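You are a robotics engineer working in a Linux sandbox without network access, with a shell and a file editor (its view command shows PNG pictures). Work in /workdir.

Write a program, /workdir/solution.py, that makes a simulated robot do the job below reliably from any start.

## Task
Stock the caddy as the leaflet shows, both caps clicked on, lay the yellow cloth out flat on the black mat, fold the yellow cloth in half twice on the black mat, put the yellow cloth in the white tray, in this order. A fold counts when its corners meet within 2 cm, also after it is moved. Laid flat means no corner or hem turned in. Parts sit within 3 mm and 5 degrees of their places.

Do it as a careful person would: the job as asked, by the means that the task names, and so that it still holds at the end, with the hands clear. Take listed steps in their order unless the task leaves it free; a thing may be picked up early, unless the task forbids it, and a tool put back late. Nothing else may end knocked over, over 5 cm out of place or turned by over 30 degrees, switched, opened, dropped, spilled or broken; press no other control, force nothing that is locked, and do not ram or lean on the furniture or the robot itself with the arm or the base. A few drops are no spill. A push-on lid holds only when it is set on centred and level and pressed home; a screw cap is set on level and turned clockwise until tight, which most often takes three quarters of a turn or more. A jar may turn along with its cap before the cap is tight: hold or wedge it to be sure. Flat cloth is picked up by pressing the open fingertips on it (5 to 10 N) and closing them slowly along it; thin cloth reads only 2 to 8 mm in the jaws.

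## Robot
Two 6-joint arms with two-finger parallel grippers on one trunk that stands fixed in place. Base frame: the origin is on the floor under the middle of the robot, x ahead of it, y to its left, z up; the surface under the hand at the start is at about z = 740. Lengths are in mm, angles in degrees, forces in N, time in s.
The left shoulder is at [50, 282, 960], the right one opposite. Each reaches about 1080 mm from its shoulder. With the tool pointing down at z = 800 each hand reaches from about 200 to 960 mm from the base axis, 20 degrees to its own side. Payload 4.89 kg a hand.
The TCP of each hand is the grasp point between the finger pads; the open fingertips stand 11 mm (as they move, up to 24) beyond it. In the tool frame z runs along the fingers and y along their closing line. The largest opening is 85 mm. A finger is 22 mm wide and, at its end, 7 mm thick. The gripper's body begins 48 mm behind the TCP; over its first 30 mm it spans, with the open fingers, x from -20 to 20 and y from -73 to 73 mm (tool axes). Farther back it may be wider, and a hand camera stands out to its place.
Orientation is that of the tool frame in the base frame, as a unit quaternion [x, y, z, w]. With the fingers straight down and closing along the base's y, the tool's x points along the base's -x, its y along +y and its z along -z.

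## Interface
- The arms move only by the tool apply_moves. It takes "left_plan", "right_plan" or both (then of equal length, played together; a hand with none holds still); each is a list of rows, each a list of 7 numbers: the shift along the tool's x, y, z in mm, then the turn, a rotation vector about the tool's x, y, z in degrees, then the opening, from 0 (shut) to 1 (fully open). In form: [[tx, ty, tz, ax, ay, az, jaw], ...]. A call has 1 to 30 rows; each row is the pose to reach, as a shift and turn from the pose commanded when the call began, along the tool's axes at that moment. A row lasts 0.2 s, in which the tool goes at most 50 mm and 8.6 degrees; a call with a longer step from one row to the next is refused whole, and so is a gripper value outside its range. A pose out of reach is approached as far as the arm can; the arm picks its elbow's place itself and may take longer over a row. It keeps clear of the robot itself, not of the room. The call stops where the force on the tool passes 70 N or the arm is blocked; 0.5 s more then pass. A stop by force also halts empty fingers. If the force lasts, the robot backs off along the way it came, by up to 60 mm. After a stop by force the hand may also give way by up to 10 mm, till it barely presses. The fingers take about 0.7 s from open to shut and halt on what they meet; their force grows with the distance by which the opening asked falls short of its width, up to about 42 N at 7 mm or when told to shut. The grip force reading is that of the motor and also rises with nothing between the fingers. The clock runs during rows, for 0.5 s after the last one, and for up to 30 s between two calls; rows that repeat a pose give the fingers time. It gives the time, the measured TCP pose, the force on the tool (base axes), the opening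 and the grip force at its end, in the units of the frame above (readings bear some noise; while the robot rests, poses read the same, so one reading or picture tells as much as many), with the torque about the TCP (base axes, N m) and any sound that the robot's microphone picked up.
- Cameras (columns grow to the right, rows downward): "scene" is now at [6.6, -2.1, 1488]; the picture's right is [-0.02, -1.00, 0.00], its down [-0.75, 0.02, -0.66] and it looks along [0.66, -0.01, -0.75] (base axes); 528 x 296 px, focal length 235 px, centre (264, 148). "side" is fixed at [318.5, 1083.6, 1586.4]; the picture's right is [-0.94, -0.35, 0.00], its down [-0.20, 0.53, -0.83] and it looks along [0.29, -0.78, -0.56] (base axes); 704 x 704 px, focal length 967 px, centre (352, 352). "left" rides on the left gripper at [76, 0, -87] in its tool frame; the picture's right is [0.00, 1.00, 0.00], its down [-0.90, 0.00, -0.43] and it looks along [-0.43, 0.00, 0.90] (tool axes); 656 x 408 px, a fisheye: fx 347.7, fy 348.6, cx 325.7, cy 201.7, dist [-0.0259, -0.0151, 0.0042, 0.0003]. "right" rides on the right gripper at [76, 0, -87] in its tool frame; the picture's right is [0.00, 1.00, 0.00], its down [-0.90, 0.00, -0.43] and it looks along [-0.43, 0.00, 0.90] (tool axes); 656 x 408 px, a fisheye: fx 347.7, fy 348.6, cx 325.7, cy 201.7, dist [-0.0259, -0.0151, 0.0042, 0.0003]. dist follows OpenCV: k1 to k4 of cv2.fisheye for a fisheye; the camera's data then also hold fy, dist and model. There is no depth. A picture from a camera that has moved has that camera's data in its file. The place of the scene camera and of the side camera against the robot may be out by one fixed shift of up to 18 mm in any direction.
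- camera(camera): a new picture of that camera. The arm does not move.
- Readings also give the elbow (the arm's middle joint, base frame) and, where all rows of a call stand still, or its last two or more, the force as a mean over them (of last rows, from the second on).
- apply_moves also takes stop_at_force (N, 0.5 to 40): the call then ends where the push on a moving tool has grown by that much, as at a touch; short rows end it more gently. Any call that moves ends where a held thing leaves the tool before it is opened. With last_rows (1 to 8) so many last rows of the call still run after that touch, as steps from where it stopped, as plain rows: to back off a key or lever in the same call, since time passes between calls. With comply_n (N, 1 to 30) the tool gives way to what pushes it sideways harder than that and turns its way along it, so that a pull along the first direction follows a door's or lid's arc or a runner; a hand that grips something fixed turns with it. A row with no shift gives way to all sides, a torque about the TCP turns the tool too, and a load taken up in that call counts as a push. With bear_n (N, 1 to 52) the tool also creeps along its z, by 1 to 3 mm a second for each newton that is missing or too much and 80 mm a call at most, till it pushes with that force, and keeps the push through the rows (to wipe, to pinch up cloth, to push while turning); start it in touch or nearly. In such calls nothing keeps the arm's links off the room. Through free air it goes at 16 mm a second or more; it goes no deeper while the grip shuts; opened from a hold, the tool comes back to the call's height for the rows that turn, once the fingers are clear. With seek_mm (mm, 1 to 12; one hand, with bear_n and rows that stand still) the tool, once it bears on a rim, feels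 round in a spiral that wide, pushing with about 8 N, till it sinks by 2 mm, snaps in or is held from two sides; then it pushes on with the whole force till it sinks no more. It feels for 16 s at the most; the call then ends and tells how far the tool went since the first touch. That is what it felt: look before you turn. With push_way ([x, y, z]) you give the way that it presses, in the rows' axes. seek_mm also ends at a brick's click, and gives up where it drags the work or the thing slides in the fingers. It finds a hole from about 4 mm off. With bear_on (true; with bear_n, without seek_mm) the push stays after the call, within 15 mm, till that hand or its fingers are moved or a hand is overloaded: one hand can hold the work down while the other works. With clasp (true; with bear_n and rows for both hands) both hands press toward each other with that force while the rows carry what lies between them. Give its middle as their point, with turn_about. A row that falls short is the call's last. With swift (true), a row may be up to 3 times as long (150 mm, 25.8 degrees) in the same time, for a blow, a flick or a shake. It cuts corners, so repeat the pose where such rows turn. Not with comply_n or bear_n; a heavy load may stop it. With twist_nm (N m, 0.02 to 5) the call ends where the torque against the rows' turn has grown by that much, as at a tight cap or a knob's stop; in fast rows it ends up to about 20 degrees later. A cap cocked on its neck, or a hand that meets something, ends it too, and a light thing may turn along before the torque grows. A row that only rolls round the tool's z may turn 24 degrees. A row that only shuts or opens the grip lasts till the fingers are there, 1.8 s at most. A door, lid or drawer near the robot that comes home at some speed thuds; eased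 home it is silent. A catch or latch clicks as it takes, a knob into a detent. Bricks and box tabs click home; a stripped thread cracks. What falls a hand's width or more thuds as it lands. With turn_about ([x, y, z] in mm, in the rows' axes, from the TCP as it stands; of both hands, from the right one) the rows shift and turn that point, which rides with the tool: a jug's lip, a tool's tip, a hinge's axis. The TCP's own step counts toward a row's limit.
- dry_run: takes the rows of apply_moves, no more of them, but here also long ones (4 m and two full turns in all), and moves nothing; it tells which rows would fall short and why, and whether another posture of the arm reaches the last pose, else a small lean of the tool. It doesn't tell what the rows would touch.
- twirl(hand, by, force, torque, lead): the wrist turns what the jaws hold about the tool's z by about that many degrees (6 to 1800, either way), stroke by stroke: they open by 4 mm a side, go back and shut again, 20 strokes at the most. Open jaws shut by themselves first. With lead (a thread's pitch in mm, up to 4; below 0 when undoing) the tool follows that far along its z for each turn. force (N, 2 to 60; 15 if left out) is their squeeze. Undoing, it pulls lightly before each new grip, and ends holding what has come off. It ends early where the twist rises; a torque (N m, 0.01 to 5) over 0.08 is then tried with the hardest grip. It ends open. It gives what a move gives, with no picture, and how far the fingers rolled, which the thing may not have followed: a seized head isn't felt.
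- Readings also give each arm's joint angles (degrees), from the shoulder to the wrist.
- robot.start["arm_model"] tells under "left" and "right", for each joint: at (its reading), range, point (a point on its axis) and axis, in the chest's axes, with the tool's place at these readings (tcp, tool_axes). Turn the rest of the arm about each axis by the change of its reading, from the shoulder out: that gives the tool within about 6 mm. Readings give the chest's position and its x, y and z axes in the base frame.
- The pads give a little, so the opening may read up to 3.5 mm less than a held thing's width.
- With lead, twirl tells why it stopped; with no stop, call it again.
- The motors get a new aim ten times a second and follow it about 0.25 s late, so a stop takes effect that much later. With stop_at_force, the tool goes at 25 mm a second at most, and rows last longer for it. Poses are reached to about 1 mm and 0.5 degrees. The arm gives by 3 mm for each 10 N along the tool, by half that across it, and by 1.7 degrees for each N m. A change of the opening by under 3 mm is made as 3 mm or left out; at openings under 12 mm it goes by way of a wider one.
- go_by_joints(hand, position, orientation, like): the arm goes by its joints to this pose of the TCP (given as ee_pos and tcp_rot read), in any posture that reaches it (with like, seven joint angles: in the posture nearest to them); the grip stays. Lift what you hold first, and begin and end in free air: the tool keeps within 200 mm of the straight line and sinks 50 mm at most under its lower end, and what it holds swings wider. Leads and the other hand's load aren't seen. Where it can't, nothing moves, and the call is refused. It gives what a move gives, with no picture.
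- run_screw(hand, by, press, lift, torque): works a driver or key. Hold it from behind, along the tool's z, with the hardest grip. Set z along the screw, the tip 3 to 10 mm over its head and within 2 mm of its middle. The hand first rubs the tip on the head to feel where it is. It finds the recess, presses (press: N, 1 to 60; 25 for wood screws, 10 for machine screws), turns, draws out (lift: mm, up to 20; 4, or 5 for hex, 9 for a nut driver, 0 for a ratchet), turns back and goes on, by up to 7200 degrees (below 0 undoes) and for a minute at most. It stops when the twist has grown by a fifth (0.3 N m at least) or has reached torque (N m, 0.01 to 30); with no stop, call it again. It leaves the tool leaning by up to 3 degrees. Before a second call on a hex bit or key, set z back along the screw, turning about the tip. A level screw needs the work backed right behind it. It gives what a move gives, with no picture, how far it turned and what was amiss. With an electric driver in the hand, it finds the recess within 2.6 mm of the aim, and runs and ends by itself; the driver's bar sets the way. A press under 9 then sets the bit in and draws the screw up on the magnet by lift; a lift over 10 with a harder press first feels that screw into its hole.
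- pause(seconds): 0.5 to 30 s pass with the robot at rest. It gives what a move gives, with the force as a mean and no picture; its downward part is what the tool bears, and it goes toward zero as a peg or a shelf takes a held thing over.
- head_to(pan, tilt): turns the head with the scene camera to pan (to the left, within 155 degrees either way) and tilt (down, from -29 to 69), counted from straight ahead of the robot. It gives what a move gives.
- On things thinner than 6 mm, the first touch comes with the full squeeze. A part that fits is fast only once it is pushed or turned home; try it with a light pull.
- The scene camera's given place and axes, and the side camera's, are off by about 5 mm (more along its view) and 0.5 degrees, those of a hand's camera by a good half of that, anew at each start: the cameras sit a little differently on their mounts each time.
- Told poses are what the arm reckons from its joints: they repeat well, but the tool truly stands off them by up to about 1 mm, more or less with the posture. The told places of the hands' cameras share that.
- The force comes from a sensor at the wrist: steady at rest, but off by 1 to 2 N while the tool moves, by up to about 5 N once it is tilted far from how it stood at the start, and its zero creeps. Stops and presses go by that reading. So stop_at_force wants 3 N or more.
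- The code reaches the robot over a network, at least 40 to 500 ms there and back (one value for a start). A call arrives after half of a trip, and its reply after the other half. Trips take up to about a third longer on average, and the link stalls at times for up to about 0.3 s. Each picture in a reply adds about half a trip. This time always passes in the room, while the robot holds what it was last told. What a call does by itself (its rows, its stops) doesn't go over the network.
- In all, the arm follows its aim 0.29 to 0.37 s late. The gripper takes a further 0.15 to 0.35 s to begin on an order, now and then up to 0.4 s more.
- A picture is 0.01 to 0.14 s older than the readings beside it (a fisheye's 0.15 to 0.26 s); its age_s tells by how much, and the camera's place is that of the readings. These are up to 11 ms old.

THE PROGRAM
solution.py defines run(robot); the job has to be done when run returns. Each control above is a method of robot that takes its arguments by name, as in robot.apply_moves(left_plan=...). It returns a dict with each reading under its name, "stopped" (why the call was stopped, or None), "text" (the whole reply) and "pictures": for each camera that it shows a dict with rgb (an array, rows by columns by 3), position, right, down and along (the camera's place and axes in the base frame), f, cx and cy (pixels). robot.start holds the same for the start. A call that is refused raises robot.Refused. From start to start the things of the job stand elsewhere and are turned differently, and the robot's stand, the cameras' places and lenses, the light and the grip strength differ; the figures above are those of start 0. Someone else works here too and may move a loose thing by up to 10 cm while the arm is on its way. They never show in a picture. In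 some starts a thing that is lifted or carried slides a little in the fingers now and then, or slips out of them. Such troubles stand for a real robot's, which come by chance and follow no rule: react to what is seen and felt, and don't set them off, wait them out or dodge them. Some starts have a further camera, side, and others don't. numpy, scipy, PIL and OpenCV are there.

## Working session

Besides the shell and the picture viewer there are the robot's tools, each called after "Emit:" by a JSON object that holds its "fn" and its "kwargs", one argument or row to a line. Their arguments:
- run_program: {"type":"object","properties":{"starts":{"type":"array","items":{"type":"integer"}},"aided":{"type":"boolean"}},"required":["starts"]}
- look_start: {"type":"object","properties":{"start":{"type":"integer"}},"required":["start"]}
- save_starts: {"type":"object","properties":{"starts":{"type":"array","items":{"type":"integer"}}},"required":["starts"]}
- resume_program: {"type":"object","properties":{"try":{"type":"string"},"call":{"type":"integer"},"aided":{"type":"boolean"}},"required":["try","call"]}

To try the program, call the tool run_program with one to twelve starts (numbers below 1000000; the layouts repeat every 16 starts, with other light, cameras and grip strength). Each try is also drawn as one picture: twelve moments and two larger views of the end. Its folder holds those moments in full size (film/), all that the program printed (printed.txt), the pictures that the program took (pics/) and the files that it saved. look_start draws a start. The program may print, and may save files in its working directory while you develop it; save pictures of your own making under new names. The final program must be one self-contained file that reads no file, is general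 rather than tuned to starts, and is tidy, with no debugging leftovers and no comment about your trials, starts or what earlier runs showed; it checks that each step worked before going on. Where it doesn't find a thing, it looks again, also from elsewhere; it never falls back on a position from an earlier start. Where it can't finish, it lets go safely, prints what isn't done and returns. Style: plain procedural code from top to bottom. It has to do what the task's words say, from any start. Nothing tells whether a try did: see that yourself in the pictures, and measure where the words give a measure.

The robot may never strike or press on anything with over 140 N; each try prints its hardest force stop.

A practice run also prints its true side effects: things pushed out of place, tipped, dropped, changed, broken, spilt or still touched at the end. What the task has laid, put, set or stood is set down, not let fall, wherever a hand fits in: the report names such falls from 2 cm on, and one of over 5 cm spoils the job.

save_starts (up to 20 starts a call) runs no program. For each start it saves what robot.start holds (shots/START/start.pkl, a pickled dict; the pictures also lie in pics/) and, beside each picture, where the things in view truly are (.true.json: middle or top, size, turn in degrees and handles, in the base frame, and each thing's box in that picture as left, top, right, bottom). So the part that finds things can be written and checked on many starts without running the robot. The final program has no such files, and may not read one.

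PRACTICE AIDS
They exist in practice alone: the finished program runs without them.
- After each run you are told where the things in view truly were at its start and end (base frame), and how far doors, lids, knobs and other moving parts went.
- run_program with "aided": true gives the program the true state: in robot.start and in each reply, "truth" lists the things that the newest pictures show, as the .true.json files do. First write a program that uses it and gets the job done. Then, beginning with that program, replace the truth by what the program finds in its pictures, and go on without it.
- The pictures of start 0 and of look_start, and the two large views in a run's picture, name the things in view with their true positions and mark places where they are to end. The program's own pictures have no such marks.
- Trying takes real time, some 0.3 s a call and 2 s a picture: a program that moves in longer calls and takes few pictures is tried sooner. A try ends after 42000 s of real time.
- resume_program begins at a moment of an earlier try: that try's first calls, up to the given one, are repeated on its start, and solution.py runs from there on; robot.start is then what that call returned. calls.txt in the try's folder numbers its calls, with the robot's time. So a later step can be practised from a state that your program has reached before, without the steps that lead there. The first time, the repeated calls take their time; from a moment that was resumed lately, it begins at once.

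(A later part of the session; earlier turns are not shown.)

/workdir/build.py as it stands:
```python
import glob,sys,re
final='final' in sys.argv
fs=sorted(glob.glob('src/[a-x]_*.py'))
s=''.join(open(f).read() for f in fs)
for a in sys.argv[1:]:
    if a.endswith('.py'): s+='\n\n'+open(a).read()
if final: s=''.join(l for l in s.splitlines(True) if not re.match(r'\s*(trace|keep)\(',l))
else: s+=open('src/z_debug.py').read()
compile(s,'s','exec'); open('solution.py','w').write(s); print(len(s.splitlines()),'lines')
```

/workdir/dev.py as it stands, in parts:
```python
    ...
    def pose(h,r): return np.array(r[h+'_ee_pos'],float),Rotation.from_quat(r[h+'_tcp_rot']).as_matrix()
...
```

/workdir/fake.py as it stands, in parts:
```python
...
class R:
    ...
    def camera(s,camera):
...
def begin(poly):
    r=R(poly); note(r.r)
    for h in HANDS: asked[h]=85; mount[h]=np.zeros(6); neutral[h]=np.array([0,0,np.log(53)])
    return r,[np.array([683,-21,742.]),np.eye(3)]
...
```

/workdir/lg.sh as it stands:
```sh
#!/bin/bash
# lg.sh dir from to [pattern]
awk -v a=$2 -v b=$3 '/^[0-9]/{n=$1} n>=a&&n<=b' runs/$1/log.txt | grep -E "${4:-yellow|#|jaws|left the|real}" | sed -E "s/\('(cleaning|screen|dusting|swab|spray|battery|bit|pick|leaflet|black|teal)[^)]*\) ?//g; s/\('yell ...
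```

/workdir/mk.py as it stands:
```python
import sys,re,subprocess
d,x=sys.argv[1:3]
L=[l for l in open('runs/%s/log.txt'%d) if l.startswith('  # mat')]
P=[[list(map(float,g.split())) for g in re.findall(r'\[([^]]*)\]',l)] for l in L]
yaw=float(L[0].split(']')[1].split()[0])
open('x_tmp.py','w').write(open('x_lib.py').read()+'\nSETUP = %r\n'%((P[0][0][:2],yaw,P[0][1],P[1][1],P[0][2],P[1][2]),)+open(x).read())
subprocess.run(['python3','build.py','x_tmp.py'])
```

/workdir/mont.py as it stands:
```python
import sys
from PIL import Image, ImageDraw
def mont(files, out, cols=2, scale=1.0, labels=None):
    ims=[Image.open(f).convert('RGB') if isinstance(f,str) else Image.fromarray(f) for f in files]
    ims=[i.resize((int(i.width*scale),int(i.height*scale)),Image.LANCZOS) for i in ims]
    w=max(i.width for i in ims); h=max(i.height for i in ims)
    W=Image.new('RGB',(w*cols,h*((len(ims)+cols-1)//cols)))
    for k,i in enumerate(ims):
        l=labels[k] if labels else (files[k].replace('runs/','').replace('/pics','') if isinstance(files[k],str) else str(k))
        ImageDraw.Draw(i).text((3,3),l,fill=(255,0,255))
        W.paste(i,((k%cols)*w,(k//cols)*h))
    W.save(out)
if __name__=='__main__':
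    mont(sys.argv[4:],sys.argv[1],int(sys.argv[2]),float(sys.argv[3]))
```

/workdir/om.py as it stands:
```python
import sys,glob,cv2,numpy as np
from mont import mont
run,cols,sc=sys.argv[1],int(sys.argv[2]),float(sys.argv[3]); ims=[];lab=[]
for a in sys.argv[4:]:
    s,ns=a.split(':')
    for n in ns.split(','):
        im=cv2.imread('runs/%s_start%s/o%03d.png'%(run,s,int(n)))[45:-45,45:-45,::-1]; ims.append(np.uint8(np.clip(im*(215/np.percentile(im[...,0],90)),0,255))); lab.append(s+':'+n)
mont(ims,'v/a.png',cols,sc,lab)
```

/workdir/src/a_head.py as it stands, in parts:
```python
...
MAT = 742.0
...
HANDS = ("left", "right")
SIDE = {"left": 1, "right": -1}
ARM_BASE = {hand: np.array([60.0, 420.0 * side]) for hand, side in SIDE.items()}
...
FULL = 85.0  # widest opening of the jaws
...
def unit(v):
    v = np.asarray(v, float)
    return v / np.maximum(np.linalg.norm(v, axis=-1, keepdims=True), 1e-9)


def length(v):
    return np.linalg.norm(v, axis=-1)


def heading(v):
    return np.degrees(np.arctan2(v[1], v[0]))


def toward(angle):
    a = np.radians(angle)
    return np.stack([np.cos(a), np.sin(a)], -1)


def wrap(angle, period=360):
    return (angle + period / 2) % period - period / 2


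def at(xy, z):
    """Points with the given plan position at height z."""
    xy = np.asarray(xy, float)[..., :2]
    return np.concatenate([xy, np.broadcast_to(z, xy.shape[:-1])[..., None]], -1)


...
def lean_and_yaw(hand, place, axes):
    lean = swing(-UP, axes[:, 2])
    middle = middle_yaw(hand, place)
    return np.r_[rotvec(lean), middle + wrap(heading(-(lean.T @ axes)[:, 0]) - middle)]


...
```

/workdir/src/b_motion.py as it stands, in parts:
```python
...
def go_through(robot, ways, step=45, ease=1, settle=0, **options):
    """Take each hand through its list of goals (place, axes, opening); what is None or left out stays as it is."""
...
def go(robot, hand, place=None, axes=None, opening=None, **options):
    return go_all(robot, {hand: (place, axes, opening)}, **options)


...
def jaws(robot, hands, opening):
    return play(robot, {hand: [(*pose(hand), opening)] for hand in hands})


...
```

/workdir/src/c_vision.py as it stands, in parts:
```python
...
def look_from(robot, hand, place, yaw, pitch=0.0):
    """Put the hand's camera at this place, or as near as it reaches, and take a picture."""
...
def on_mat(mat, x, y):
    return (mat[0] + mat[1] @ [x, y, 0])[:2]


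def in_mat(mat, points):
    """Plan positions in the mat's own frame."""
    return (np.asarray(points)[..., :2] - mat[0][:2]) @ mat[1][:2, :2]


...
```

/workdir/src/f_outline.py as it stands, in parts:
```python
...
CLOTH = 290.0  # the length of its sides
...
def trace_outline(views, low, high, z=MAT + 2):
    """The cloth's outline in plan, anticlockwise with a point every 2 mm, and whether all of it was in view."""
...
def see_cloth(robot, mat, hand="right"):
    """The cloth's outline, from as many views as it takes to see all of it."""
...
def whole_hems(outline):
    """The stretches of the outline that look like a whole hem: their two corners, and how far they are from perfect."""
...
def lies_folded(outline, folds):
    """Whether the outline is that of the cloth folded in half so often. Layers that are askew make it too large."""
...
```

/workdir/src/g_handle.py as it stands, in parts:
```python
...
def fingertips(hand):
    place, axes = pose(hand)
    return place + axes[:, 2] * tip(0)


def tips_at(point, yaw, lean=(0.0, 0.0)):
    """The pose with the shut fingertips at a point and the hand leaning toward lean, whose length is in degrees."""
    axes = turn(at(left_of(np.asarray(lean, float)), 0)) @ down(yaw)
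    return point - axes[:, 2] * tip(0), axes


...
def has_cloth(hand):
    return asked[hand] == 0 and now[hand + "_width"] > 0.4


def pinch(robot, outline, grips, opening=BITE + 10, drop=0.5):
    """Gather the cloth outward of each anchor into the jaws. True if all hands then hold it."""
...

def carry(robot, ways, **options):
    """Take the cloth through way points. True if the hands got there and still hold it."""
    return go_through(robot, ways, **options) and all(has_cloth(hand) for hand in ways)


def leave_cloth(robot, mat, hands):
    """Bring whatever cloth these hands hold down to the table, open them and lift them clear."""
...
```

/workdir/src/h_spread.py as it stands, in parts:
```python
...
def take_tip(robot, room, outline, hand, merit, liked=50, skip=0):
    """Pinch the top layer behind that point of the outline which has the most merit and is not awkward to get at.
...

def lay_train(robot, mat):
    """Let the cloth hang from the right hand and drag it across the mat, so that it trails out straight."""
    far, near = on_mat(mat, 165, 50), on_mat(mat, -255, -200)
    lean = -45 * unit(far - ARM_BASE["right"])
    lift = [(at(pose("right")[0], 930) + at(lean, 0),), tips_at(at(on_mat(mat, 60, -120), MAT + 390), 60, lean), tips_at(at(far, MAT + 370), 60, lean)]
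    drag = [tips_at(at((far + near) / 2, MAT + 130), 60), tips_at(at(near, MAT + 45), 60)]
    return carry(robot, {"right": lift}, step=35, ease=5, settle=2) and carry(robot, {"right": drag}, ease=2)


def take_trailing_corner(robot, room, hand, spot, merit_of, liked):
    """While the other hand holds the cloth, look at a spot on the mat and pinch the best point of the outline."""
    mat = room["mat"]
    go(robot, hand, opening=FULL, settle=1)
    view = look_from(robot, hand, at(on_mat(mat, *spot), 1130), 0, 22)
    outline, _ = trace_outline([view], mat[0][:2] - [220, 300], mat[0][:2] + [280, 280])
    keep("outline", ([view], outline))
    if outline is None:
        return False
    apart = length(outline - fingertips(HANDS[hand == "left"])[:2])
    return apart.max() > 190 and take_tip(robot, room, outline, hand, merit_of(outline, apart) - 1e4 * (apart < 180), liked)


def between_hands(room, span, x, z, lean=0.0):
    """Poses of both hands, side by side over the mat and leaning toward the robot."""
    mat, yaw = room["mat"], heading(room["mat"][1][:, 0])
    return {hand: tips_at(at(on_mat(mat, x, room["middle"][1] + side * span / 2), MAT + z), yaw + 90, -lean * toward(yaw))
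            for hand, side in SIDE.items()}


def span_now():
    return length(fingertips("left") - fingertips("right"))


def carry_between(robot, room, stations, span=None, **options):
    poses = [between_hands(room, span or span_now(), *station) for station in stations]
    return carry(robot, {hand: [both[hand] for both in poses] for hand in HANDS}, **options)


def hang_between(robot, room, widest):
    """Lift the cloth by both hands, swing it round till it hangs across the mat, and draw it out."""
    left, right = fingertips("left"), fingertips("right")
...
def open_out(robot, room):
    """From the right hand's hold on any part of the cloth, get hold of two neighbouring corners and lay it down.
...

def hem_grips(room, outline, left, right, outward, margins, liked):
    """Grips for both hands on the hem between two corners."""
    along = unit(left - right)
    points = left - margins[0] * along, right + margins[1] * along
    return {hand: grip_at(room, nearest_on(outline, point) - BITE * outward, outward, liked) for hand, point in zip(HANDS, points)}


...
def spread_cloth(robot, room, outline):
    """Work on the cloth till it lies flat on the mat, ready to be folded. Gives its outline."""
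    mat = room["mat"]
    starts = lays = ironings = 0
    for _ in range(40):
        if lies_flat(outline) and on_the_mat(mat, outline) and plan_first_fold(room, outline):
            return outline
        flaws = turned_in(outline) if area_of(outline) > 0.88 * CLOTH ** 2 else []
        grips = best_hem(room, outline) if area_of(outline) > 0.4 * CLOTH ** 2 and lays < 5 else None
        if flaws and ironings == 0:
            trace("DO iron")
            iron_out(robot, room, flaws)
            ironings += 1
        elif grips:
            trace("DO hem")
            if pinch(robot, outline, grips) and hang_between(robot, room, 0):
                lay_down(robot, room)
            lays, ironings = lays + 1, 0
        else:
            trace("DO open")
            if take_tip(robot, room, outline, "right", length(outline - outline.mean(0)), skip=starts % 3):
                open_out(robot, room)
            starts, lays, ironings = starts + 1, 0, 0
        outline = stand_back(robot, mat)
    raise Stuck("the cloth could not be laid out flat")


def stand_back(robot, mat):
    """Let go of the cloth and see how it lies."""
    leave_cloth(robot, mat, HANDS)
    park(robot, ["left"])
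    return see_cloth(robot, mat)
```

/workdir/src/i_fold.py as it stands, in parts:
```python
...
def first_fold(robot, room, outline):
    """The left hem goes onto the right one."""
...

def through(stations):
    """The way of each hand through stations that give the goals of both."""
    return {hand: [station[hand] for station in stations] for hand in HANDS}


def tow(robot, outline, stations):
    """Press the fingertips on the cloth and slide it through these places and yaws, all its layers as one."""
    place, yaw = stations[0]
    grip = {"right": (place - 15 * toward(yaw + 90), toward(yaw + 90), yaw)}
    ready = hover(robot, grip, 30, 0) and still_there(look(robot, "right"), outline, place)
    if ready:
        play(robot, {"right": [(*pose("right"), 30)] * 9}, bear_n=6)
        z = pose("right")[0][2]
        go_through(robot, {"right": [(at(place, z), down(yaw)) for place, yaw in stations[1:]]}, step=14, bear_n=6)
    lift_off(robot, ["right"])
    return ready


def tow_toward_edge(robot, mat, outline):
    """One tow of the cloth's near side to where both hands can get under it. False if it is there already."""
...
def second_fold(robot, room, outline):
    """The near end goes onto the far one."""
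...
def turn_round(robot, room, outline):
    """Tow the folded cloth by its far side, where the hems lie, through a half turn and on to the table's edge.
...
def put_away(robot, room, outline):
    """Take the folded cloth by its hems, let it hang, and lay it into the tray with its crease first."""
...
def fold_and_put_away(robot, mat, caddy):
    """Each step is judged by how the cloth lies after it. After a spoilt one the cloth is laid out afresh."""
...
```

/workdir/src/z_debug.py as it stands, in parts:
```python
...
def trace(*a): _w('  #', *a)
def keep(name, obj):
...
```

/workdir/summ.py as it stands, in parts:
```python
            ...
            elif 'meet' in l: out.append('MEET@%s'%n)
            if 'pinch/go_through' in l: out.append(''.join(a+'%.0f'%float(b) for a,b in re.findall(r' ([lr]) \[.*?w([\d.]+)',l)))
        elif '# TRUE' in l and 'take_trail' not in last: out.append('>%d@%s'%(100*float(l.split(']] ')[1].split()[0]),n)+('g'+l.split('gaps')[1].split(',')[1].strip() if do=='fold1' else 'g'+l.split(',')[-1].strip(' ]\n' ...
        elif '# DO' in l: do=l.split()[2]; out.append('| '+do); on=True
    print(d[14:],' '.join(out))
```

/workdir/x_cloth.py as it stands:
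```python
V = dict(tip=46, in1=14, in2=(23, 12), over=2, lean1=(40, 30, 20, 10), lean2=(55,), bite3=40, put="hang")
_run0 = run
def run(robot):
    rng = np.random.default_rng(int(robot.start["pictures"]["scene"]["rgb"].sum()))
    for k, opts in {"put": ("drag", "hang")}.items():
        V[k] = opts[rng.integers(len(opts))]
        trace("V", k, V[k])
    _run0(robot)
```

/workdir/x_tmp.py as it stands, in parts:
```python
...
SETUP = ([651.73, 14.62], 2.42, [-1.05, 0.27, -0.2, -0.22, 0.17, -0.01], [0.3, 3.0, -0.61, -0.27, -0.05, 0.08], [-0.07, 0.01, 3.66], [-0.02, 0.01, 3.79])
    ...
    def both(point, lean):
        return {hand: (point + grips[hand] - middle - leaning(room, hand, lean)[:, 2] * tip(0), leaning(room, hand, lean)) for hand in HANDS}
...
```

```bash
cd /workdir && sed -n 20,50p fake.py | cut -c1-220
```

```text
        U=plan_grid((0,0),(408,656),1)[...,::-1]; q=(U-[v['cx'],v['cy']])/[v['f'],v['fy']]; A=np.linspace(0,1.5,300); t=np.interp(length(q),A*np.polyval([*v['dist'][::-1],1],A**2),A)
        d=np.concatenate([unit(q)*np.sin(t)[...,None],np.cos(t)[...,None]],-1)@np.array([v['right'],v['down'],v['along']])
        X=v['position']+d*((743-v['position'][2])/np.minimum(d[...,2:],-.01))
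        W=np.full((1600,1400,3),(150,120,80),np.uint8); W[800-270:800+229,683-229:683+229]=45; W[800-487:800-282,502:707]=180
        cv2.fillPoly(W,[np.int32(np.array(s.poly)+[0,800])],(185,150,38))
        v['rgb']=sample(W,X[...,:2]+[0,800]); return {'pictures':{camera:v}}
def begin(poly):
    r=R(poly); note(r.r)
    for h in HANDS: asked[h]=85; mount[h]=np.zeros(6); neutral[h]=np.array([0,0,np.log(53)])
    return r,[np.array([683,-21,742.]),np.eye(3)]
if __name__=='__main__':
    exec(open('x_lib.py').readline(),dev.__dict__); dev.trace=lambda *a:None
    sq=[(490,-210),(780,-210),(780,80),(490,80)]
    r,mat=begin(sq); caddy=(np.array([700,330,790.]),np.eye(3))
    room=dict(mat=mat,caddy=caddy,tray=find_tray(r,mat),middle=middle_for_cloth(mat,caddy))
    o=see_cloth(r,mat); print(lies_flat(o)); g=best_hem(room,o); print(pinch(r,o,g),hang_between(r,room,0)); lay_down(r,room); stand_back(r,mat)
    iron_out(r,room,[(20,np.array([490,80.]),unit([-1,1])),(20,np.array([780,-210.]),unit([1,-1]))]); stand_back(r,mat)
    first_fold(r,o,*plan_first_fold(room,o))
    r.poly=[(490,-210),(780,-210),(780,-62),(490,-62)]; o=stand_back(r,mat); print(lies_folded(o,1)); second_fold(r,o,*plan_second_fold(room,o))
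    r.poly=[(490,-210),(640,-210),(640,-62),(490,-62)]; o=stand_back(r,mat); print(lies_folded(o,2))
    for dev.V['flip'] in (0,1): put_away(r,room,o); stand_back(r,mat)
    r,mat=begin([(440,-50),(740,-150),(780,-50),(740,50)]); o=see_cloth(r,mat); print(take_outermost(r,room,o,1)); open_out(r,room); print(r.n)
```

```bash
cd /workdir && sed -i '1s/.*/V = dict(tip=58, margin=30, in1=36, over1=2, over2=-4, lean=15)/' x_lib.py x_cloth.py && sed -i 's/{"put": ("drag", "hang")}/{"tip": (56, 72), "margin": (24, 36)}/' x_cloth.py && python3 - <<'E'
s=open('fake.py').read()
s=s[:s.index('    first_fold(r,o,')]+'''    first_fold(r,room,o)
    r.poly=[(490,-210),(780,-210),(780,-62),(490,-62)]; o=stand_back(r,mat); print(lies_folded(o,1),tow_toward_edge(r,mat,o))
    r.poly=[(412,-210),(702,-210),(702,-62),(412,-62)]; o=stand_back(r,mat); second_fold(r,room,o)
    r.poly=[(490,-210),(640,-210),(640,-62),(490,-62)]; o=stand_back(r,mat); print(lies_folded(o,2),turn_round(r,room,o))
    r.poly=[(412,-110),(560,-110),(560,38),(412,38)]; o=stand_back(r,mat); dev.turn_round=lambda *a:o; put_away(r,room,o)
    r,mat=begin([(440,-50),(740,-150),(780,-50),(740,50)]); o=see_cloth(r,mat); print(take_tip(r,room,o,'right',o[:,0],skip=1)); open_out(r,room); print(r.n)
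'''
open('fake.py','w').write(s)
s=open('summ.py').read()
s=s.replace("if 'pinch/go_through' in l:","if 'pinch/go_through' in l or 'take_by_faces 19' in l:").replace("elif '# TRUE' in l and 'take_trail' not in last:","elif '# TRUE' in l and 'take_trail' not in last and 'take_near' not in last:").replace("'=='","'=='")
open('summ.py','w').write(s)
E
python3 fake.py && python3 build.py x_cloth.py
```

```text
True
True True
True True
True None
True
33
1768 lines
```

```bash
cd /workdir && cat > x_e1.py <<'E'
def run(robot):
    global LIMIT
    LIMIT = 1200
    room = begin(robot, *SETUP)
    try: fold_and_put_away(robot, room["mat"], room["caddy"])
    except Stuck as e: print(e)
E
python3 mk.py 037_start160 x_e1.py
```

```text
1797 lines
```

Emit:
{"fn": "resume_program", "kwargs": {
  "try": "037_start160",
  "call": 203,
  "aided": true
}}

```text
start 160: the program ran to its end; ended at 656 s after 119 calls; force stops 0; side effects: polish cloth on the floor; picture: runs/050_start160/film.png
truly, at the start (base frame, mm): cleaning caddy middle [785.0, 333.0, 756.0], turned 168.0 degrees; screen spray middle [548.0, 345.0, 792.0], turned -125.0 degrees; dusting brush middle [615.0, 270.0, 787.0], turned -102.0 degrees; swab tube middle [493.0, 355.0, 773.0], turned 165.0 degrees; spray cap middle [620.0, 320.0, 754.0], turned 44.0 degrees; swab tube top middle [571.0, 399.0, 750.0], turned -161.0 degrees; yellow cloth middle [924.0, -416.0, 759.0], its own corners [[915.0, -433.0, 741.0], [1016.0, -378.0, 741.0], [949.0, -462.0, 773.0], [812.0, -466.0, 741.0]], 23% lying open; black mat top [683.0, -21.0, 742.0], turned -91.0 degrees; white tray top [604.0, -384.0, 744.0], turned -91.0 degrees; white tray middle [604.0, -384.0, 752.0], turned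 -91.0 degrees; battery packet middle [549.0, -563.0, 748.0], turned 2.0 degrees; bit packet middle [669.0, -566.0, 748.0], turned -5.0 degrees; pick tin middle [764.0, -568.0, 748.0], turned -91.0 degrees; teal kit box inner wall middle [641.0, -689.0, 741.0], turned to -0.0 degrees (shut 90.0, open 0.0); teal kit box wall top middle [641.0, -718.0, 741.0], turned to -0.0 degrees (shut 90.0, open 0.0)
truly, at the end (base frame, mm): cleaning caddy middle [786.0, 333.0, 756.0], turned 168.0 degrees; screen spray middle [832.0, 323.0, 797.0], turned -126.0 degrees; dusting brush middle [783.0, 334.0, 793.0], turned -46.0 degrees; swab tube middle [741.0, 343.0, 779.0], turned 165.0 degrees; spray cap middle [832.0, 323.0, 840.0], turned 39.0 degrees; swab tube top middle [741.0, 343.0, 813.0], turned -161.0 degrees; yellow cloth middle [405.0, -60.0, 16.0], its own corners [[496.0, -143.0, 1.0], [358.0, -182.0, 1.0], [452.0, 7.0, 1.0], [392.0, 95.0, 1.0]], 31% lying open; black mat top [683.0, -21.0, 742.0], turned -91.0 degrees; white tray top [604.0, -384.0, 744.0], turned -91.0 degrees; leaflet middle [1033.0, 67.0, 873.0], turned -91.0 degrees
truly, parts that move: teal kit box inner wall turns from 90 (shut) to 0 (open) degrees: -0 at the start, -0 to -0 on the way, -0 at the end; teal kit box wall top turns from 90 (shut) to 0 (open) degrees: -0 at the start, -0 to -0 on the way, -0 at the end; teal kit box right front ear turns from 90 (shut) to 0 (open) degrees: -0 at the start, -0 to -0 on the way, -0 at the end; teal kit box left front ear turns from 90 (shut) to 0 (open) degrees: -0 at the start, -0 to -0 on the way, -0 at the end
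the yellow cloth was not found
```

```bash
cd /workdir && python3 summ.py 050; grep -E '# (edge|folded|tray|still there 0)' runs/050_start160/log.txt | cut -c1-100; python3 om.py 050 8 0.45 160:$(ls runs/050_start160 | grep '^o' | cut -c2-4 | tr '\n' ',' | sed 's/,$//')
```

```text
160  | open r2 l0 l2 r2 LEFT@54 >39@63 | open r4 l2 r4
  # tray [ 605.39 -382.71] 0 0.72
  # still there 0.99 123
  # still there 0.99 110
  # still there 0.98 125
  # still there 0.97 105
  # still there 0.97 104
  # still there 0.96 114
```

View /workdir/v/a.png

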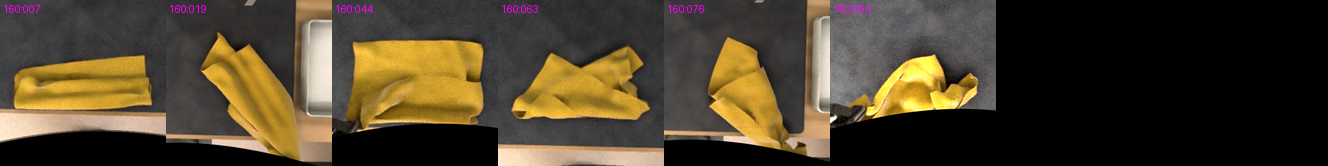

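```bash
cd /workdir && ./lg.sh 050_start160 52 55 '^[0-9]' | cut -c1-175; ./lg.sh 050_start160 84 112 'carry|leave|jaws|lay_down|TRUE|tip|scene' | cut -c1-150
```

```text
52 carry/go_through 14 t515 10s l [626,86,1085] F[0,1,0] w1.6 g29 r [619,-183,1085] F[1,1,0] w1.3 g3  
53 CAM scene open_out/hang_between [[628,-151,914],[611,-201,1035],[619,26,910],[646,50,1008]],0.18,1076.0)
54 carry/go_through 16 t519 12s l [511,87,772] F[0,0,0] w1.6 g30 r [503,-183,773] F[0,0,1] w0.0 g0 row 16 (right hand): the held thing left the tool; 
55 leave_cloth/go_through 2 t520 4s l [511,87,772] F[0,0,1] w1.6 g30  
84 carry/go_through 15 t584 20s l [624,56,1085] F[0,1,0] w2.4 g12 r [619,-155,1085] F[0,1,1] w3.5 g4  
85 carry/go_through 19 t587 19s l [625,93,1086] F[0,-2,0] w2.4 g12 r [618,-193,1087] F[0,3,1] w3.5 g4 row 16 (left hand): the force on the tool change
86 CAM scene open_out/hang_between [[651,-21,981],[647,-191,1035],[607,-75,920],[641,98,1034]],0.19,1092.0)
87 carry/go_through 18 t592 25s l [495,97,826] F[1,-3,-1] w2.4 g13 r [488,-191,824] F[1,4,0] w3.5 g4  
88 leave_cloth/go_through 2 t593 7s r [488,-191,824] F[1,4,0] w3.5 g5  
89 leave_cloth/go_through 7 t596 12s r [489,-191,790] F[0,4,1] w3.5 g4  
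90 leave_cloth/jaws 1 t597 7s r [489,-192,790] F[0,0,0] w50.4 g0  
  # TRUE [[576,11,772],[543,-113,768],[571,-42,751],[513,103,776]] 0.27 815.00 gaps [57,78,112,128,158,218]
  # tip [-138.52  -91.24] 0.00
101 CAM right take_tip/pinch [[575,9,773],[522,-100,765],[572,-42,750],[512,103,775]],0.26,815.0)
102 carry/go_through 14 t622 14s l [624,39,1085] F[0,0,0] w2.4 g12 r [620,-139,1086] F[0,0,0] w3.5 g10  
103 carry/go_through 12 t625 16s l [624,74,1086] F[0,0,0] w2.4 g12 r [619,-174,1085] F[0,1,0] w3.5 g10  
104 CAM scene open_out/hang_between [[676,-58,968],[638,-173,1085],[641,-41,882],[647,81,1041]],0.21,1094.0)
105 carry/go_through 16 t630 14s l [509,78,773] F[1,0,0] w2.4 g12 r [503,-172,773] F[1,1,1] w4.0 g11  
106 lay_down/jaws 1 t631 4s l [509,78,773] F[1,1,0] w50.4 g0 r [503,-173,773] F[1,0,0] w49.9 g0  
107 lay_down/go_through 9 t634 5s l [429,79,803] F[0,1,0] w50.4 g0 r [423,-170,803] F[1,0,0] w49.9 g0  
```

```bash
cd /workdir && python3 - <<'E'
from dev import *
d='runs/050_start160/'
fs=sorted(glob.glob(d+'pics/*scene.png'))[-4:]
ims=[cv2.resize(cv2.imread(f)[20:200,170:390,::-1],None,fx=1.5,fy=1.5) for f in fs]
mont([np.uint8(np.clip((i/255)**.7*270,0,255)) for i in ims],'v/a.png',4,1.0,[f[-13:-10] for f in fs])
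E
grep -E '^1(09|1[0-9]) ' runs/050_start160/log.txt | grep -o "yellow.*" | cut -c1-120
```

```text
yellow cloth', [[496, -143, 1], [358, -182, 1], [452, 7, 1], [392, 95, 1]], 0.31, 45.0)
```

View /workdir/v/a.png

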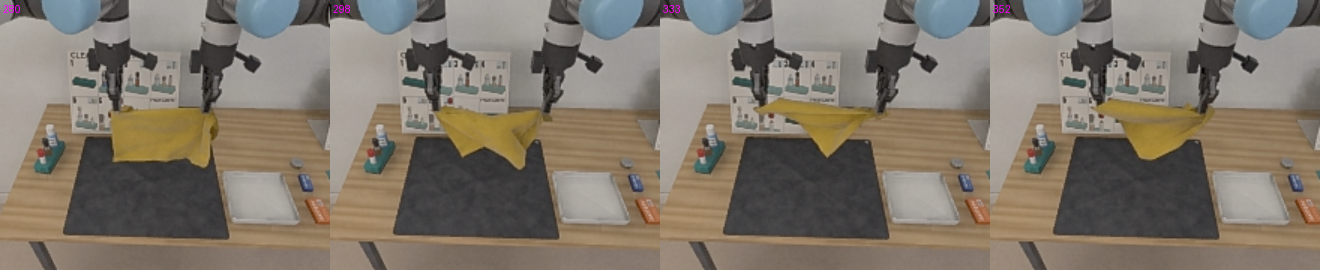

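```bash
cd /workdir && cat > ed.py <<'E'
def sub(f,a,b,n=1):
    f='/workdir/src/'+f if '/' not in f else f
    s=open(f).read(); assert s.count(a)>=1,(f,a); open(f,'w').write(s.replace(a,b) if n==0 else s.replace(a,b,n))
def between(f,a,b,new):
    f='/workdir/src/'+f; s=open(f).read(); i=s.index(a); j=s.index(b,i) if b else len(s); open(f,'w').write(s[:i]+new+s[j:])
E
python3 - <<'E'
from ed import *
h='h_spread.py'
between(h,'def lay_train','def hem_grips','''def lay_train(robot, mat):
    """Let the cloth hang from the right hand and drag it across the mat, so that it trails out straight."""
    far, near = on_mat(mat, 165, 50), on_mat(mat, -235, -200)
    lean = -45 * unit(far - ARM_BASE["right"])
    lift = [(at(pose("right")[0], 930) + at(lean, 0),), tips_at(at(on_mat(mat, 60, -120), MAT + 390), 0, lean),
            tips_at(at(far, MAT + 370), -40, lean)]
    drag = [tips_at(at((far + near) / 2, MAT + 130), -40), tips_at(at(near, MAT + 45), -40)]
    return carry(robot, {"right": lift}, step=35, ease=5, settle=2) and carry(robot, {"right": drag}, ease=2)


def between_hands(room, span, yaw, x, z, lean=0.0):
    """Poses of both hands, side by side over the mat and leaning toward the robot."""
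    mat, ahead = room["mat"], room["mat"][1][:2, 0]
    return {hand: tips_at(at(on_mat(mat, x, room["middle"][1] + side * span / 2), MAT + z), heading(ahead) + yaw, -lean * ahead)
            for hand, side in SIDE.items()}


def span_now():
    return length(fingertips("left") - fingertips("right"))


def carry_between(robot, room, span, yaw, stations, **options):
    return carry(robot, through([between_hands(room, span, yaw, *station) for station in stations]), **options)


def hang_between(robot, room, yaw):
    """Lift the cloth by both hands and swing it round till it hangs across the mat."""
    left, right = fingertips("left"), fingertips("right")
    first, last = heading(left - right), heading(room["mat"][1][:, 1])
    yaws = {hand: lean_and_yaw(hand, *pose(hand))[3] for hand in HANDS}
    ways = {hand: [] for hand in HANDS}
    for share, z in ((0, 70), (0.25, 180), (0.5, 250), (0.75, 300), (1, 320)):
        middle = (1 - share) * (left + right)[:2] / 2 + share * on_mat(room["mat"], *room["middle"])
        across = toward(first + share * wrap(last - first)) * (span_now() / 2 - 8 * np.sin(np.pi * share))
        for hand, side in SIDE.items():
            ways[hand].append(tips_at(at(middle + side * across, MAT + z), (1 - share) * yaws[hand] + share * (last - 90 + yaw)))
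    return carry(robot, ways, step=35, ease=4)


def drag_between(robot, room):
    """Draw the hanging cloth out, slacken it so that it forms no rope, and drag it over the mat toward the robot."""
    carry_between(robot, room, 330, 0, [(room["middle"][0], 320)], step=4, stop_at_force=3)
    keep("shot", robot.camera(camera="scene"))
    span = np.interp(span_now(), [0, 250, 330], [-10, 240, 285])
    trace("span", span_now())
    stations = [(170, 310, 20), (170, 240, 20), (50, 70), (-150, 45)]
    return all(has_cloth(hand) for hand in HANDS) and carry_between(robot, room, span, 0, stations, ease=3)


def open_out(robot, room):
    """From the right hand's hold on any part of the cloth, go hand over hand till it lies open enough to show a hem.

    What trails farthest behind the hands is a corner. Behind two opposite corners it is a neighbour of both,
    and behind two neighbours a whole hem trails.
    """
    mat = room["mat"]
    if not lay_train(robot, mat):
        return
    for k, (hand, holder) in enumerate([HANDS, HANDS[::-1]] * 3):
        go(robot, hand, opening=FULL, settle=1)
        view = look_from(robot, hand, at(on_mat(mat, 10, -35 + 35 * SIDE[hand]), 1130), 0, 22)
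        outline, _ = trace_outline([view], mat[0][:2] - [220, 300], mat[0][:2] + [280, 280])
        keep("outline", ([view], outline))
        if outline is None or (k > 0 and any(in_mat(mat, [a["place"], b["place"]])[:, 0].min() > -30 for a, b, _ in whole_hems(outline))):
            return
        apart = length(outline - fingertips(holder)[:2])
        merit = apart if k == 0 else in_mat(mat, outline)[:, 0] - np.maximum(apart - CLOTH + 10, 0)
        if not (apart.max() > 180 and take_tip(robot, room, outline, hand, merit - 1e4 * (apart < 170), -70 * SIDE[hand])
                and hang_between(robot, room, 0) and drag_between(robot, room)):
            return
        leave_cloth(robot, mat, [holder])


def lay_down(robot, room):
    """Lay the cloth that hangs by a hem down toward the robot, and sweep that hem out flat."""
    near, far = room["middle"][0] - CLOTH / 2, room["middle"][0] + CLOTH / 2
    stations = [(far + 45, 310, 20), (far + 45, 280, 20), (near + 80, 45), (near + 30, 7)]
    if carry_between(robot, room, span_now(), 90, stations, ease=3):
        jaws(robot, HANDS, 50)
        sweep = [room["mat"][1] @ step for step in ((0, 0, -3), (-62, 0, -3), (-66, 0, 30))]
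        go_through(robot, {hand: [(pose(hand)[0] + step,) for step in sweep] for hand in HANDS}, step=12)


''')
sub(h,'pinch(robot, outline, grips) and hang_between(robot, room, 0)','pinch(robot, outline, grips) and hang_between(robot, room, 90)')
between('i_fold.py','def through','def tow(','')
sub('g_handle.py','def carry(','''def through(stations):
    """The way of each hand through stations that give the goals of both."""
    return {hand: [station[hand] for station in stations] for hand in HANDS}


def carry(''')
sub('/workdir/summ.py',"'take_trail' not in last","'open_out' not in last")
sub('/workdir/summ.py',"        elif '# DO' in l","        elif '# span' in l: out.append('s%.0f'%float(l.split()[2]))\n        elif '# DO' in l")
E
sed -i 's/tip=58/tip=52/' x_lib.py; sed -i 's/(56, 72)/(48, 58)/' x_cloth.py; python3 fake.py | tail -1 && python3 build.py x_cloth.py
```

```text
93
1764 lines
```

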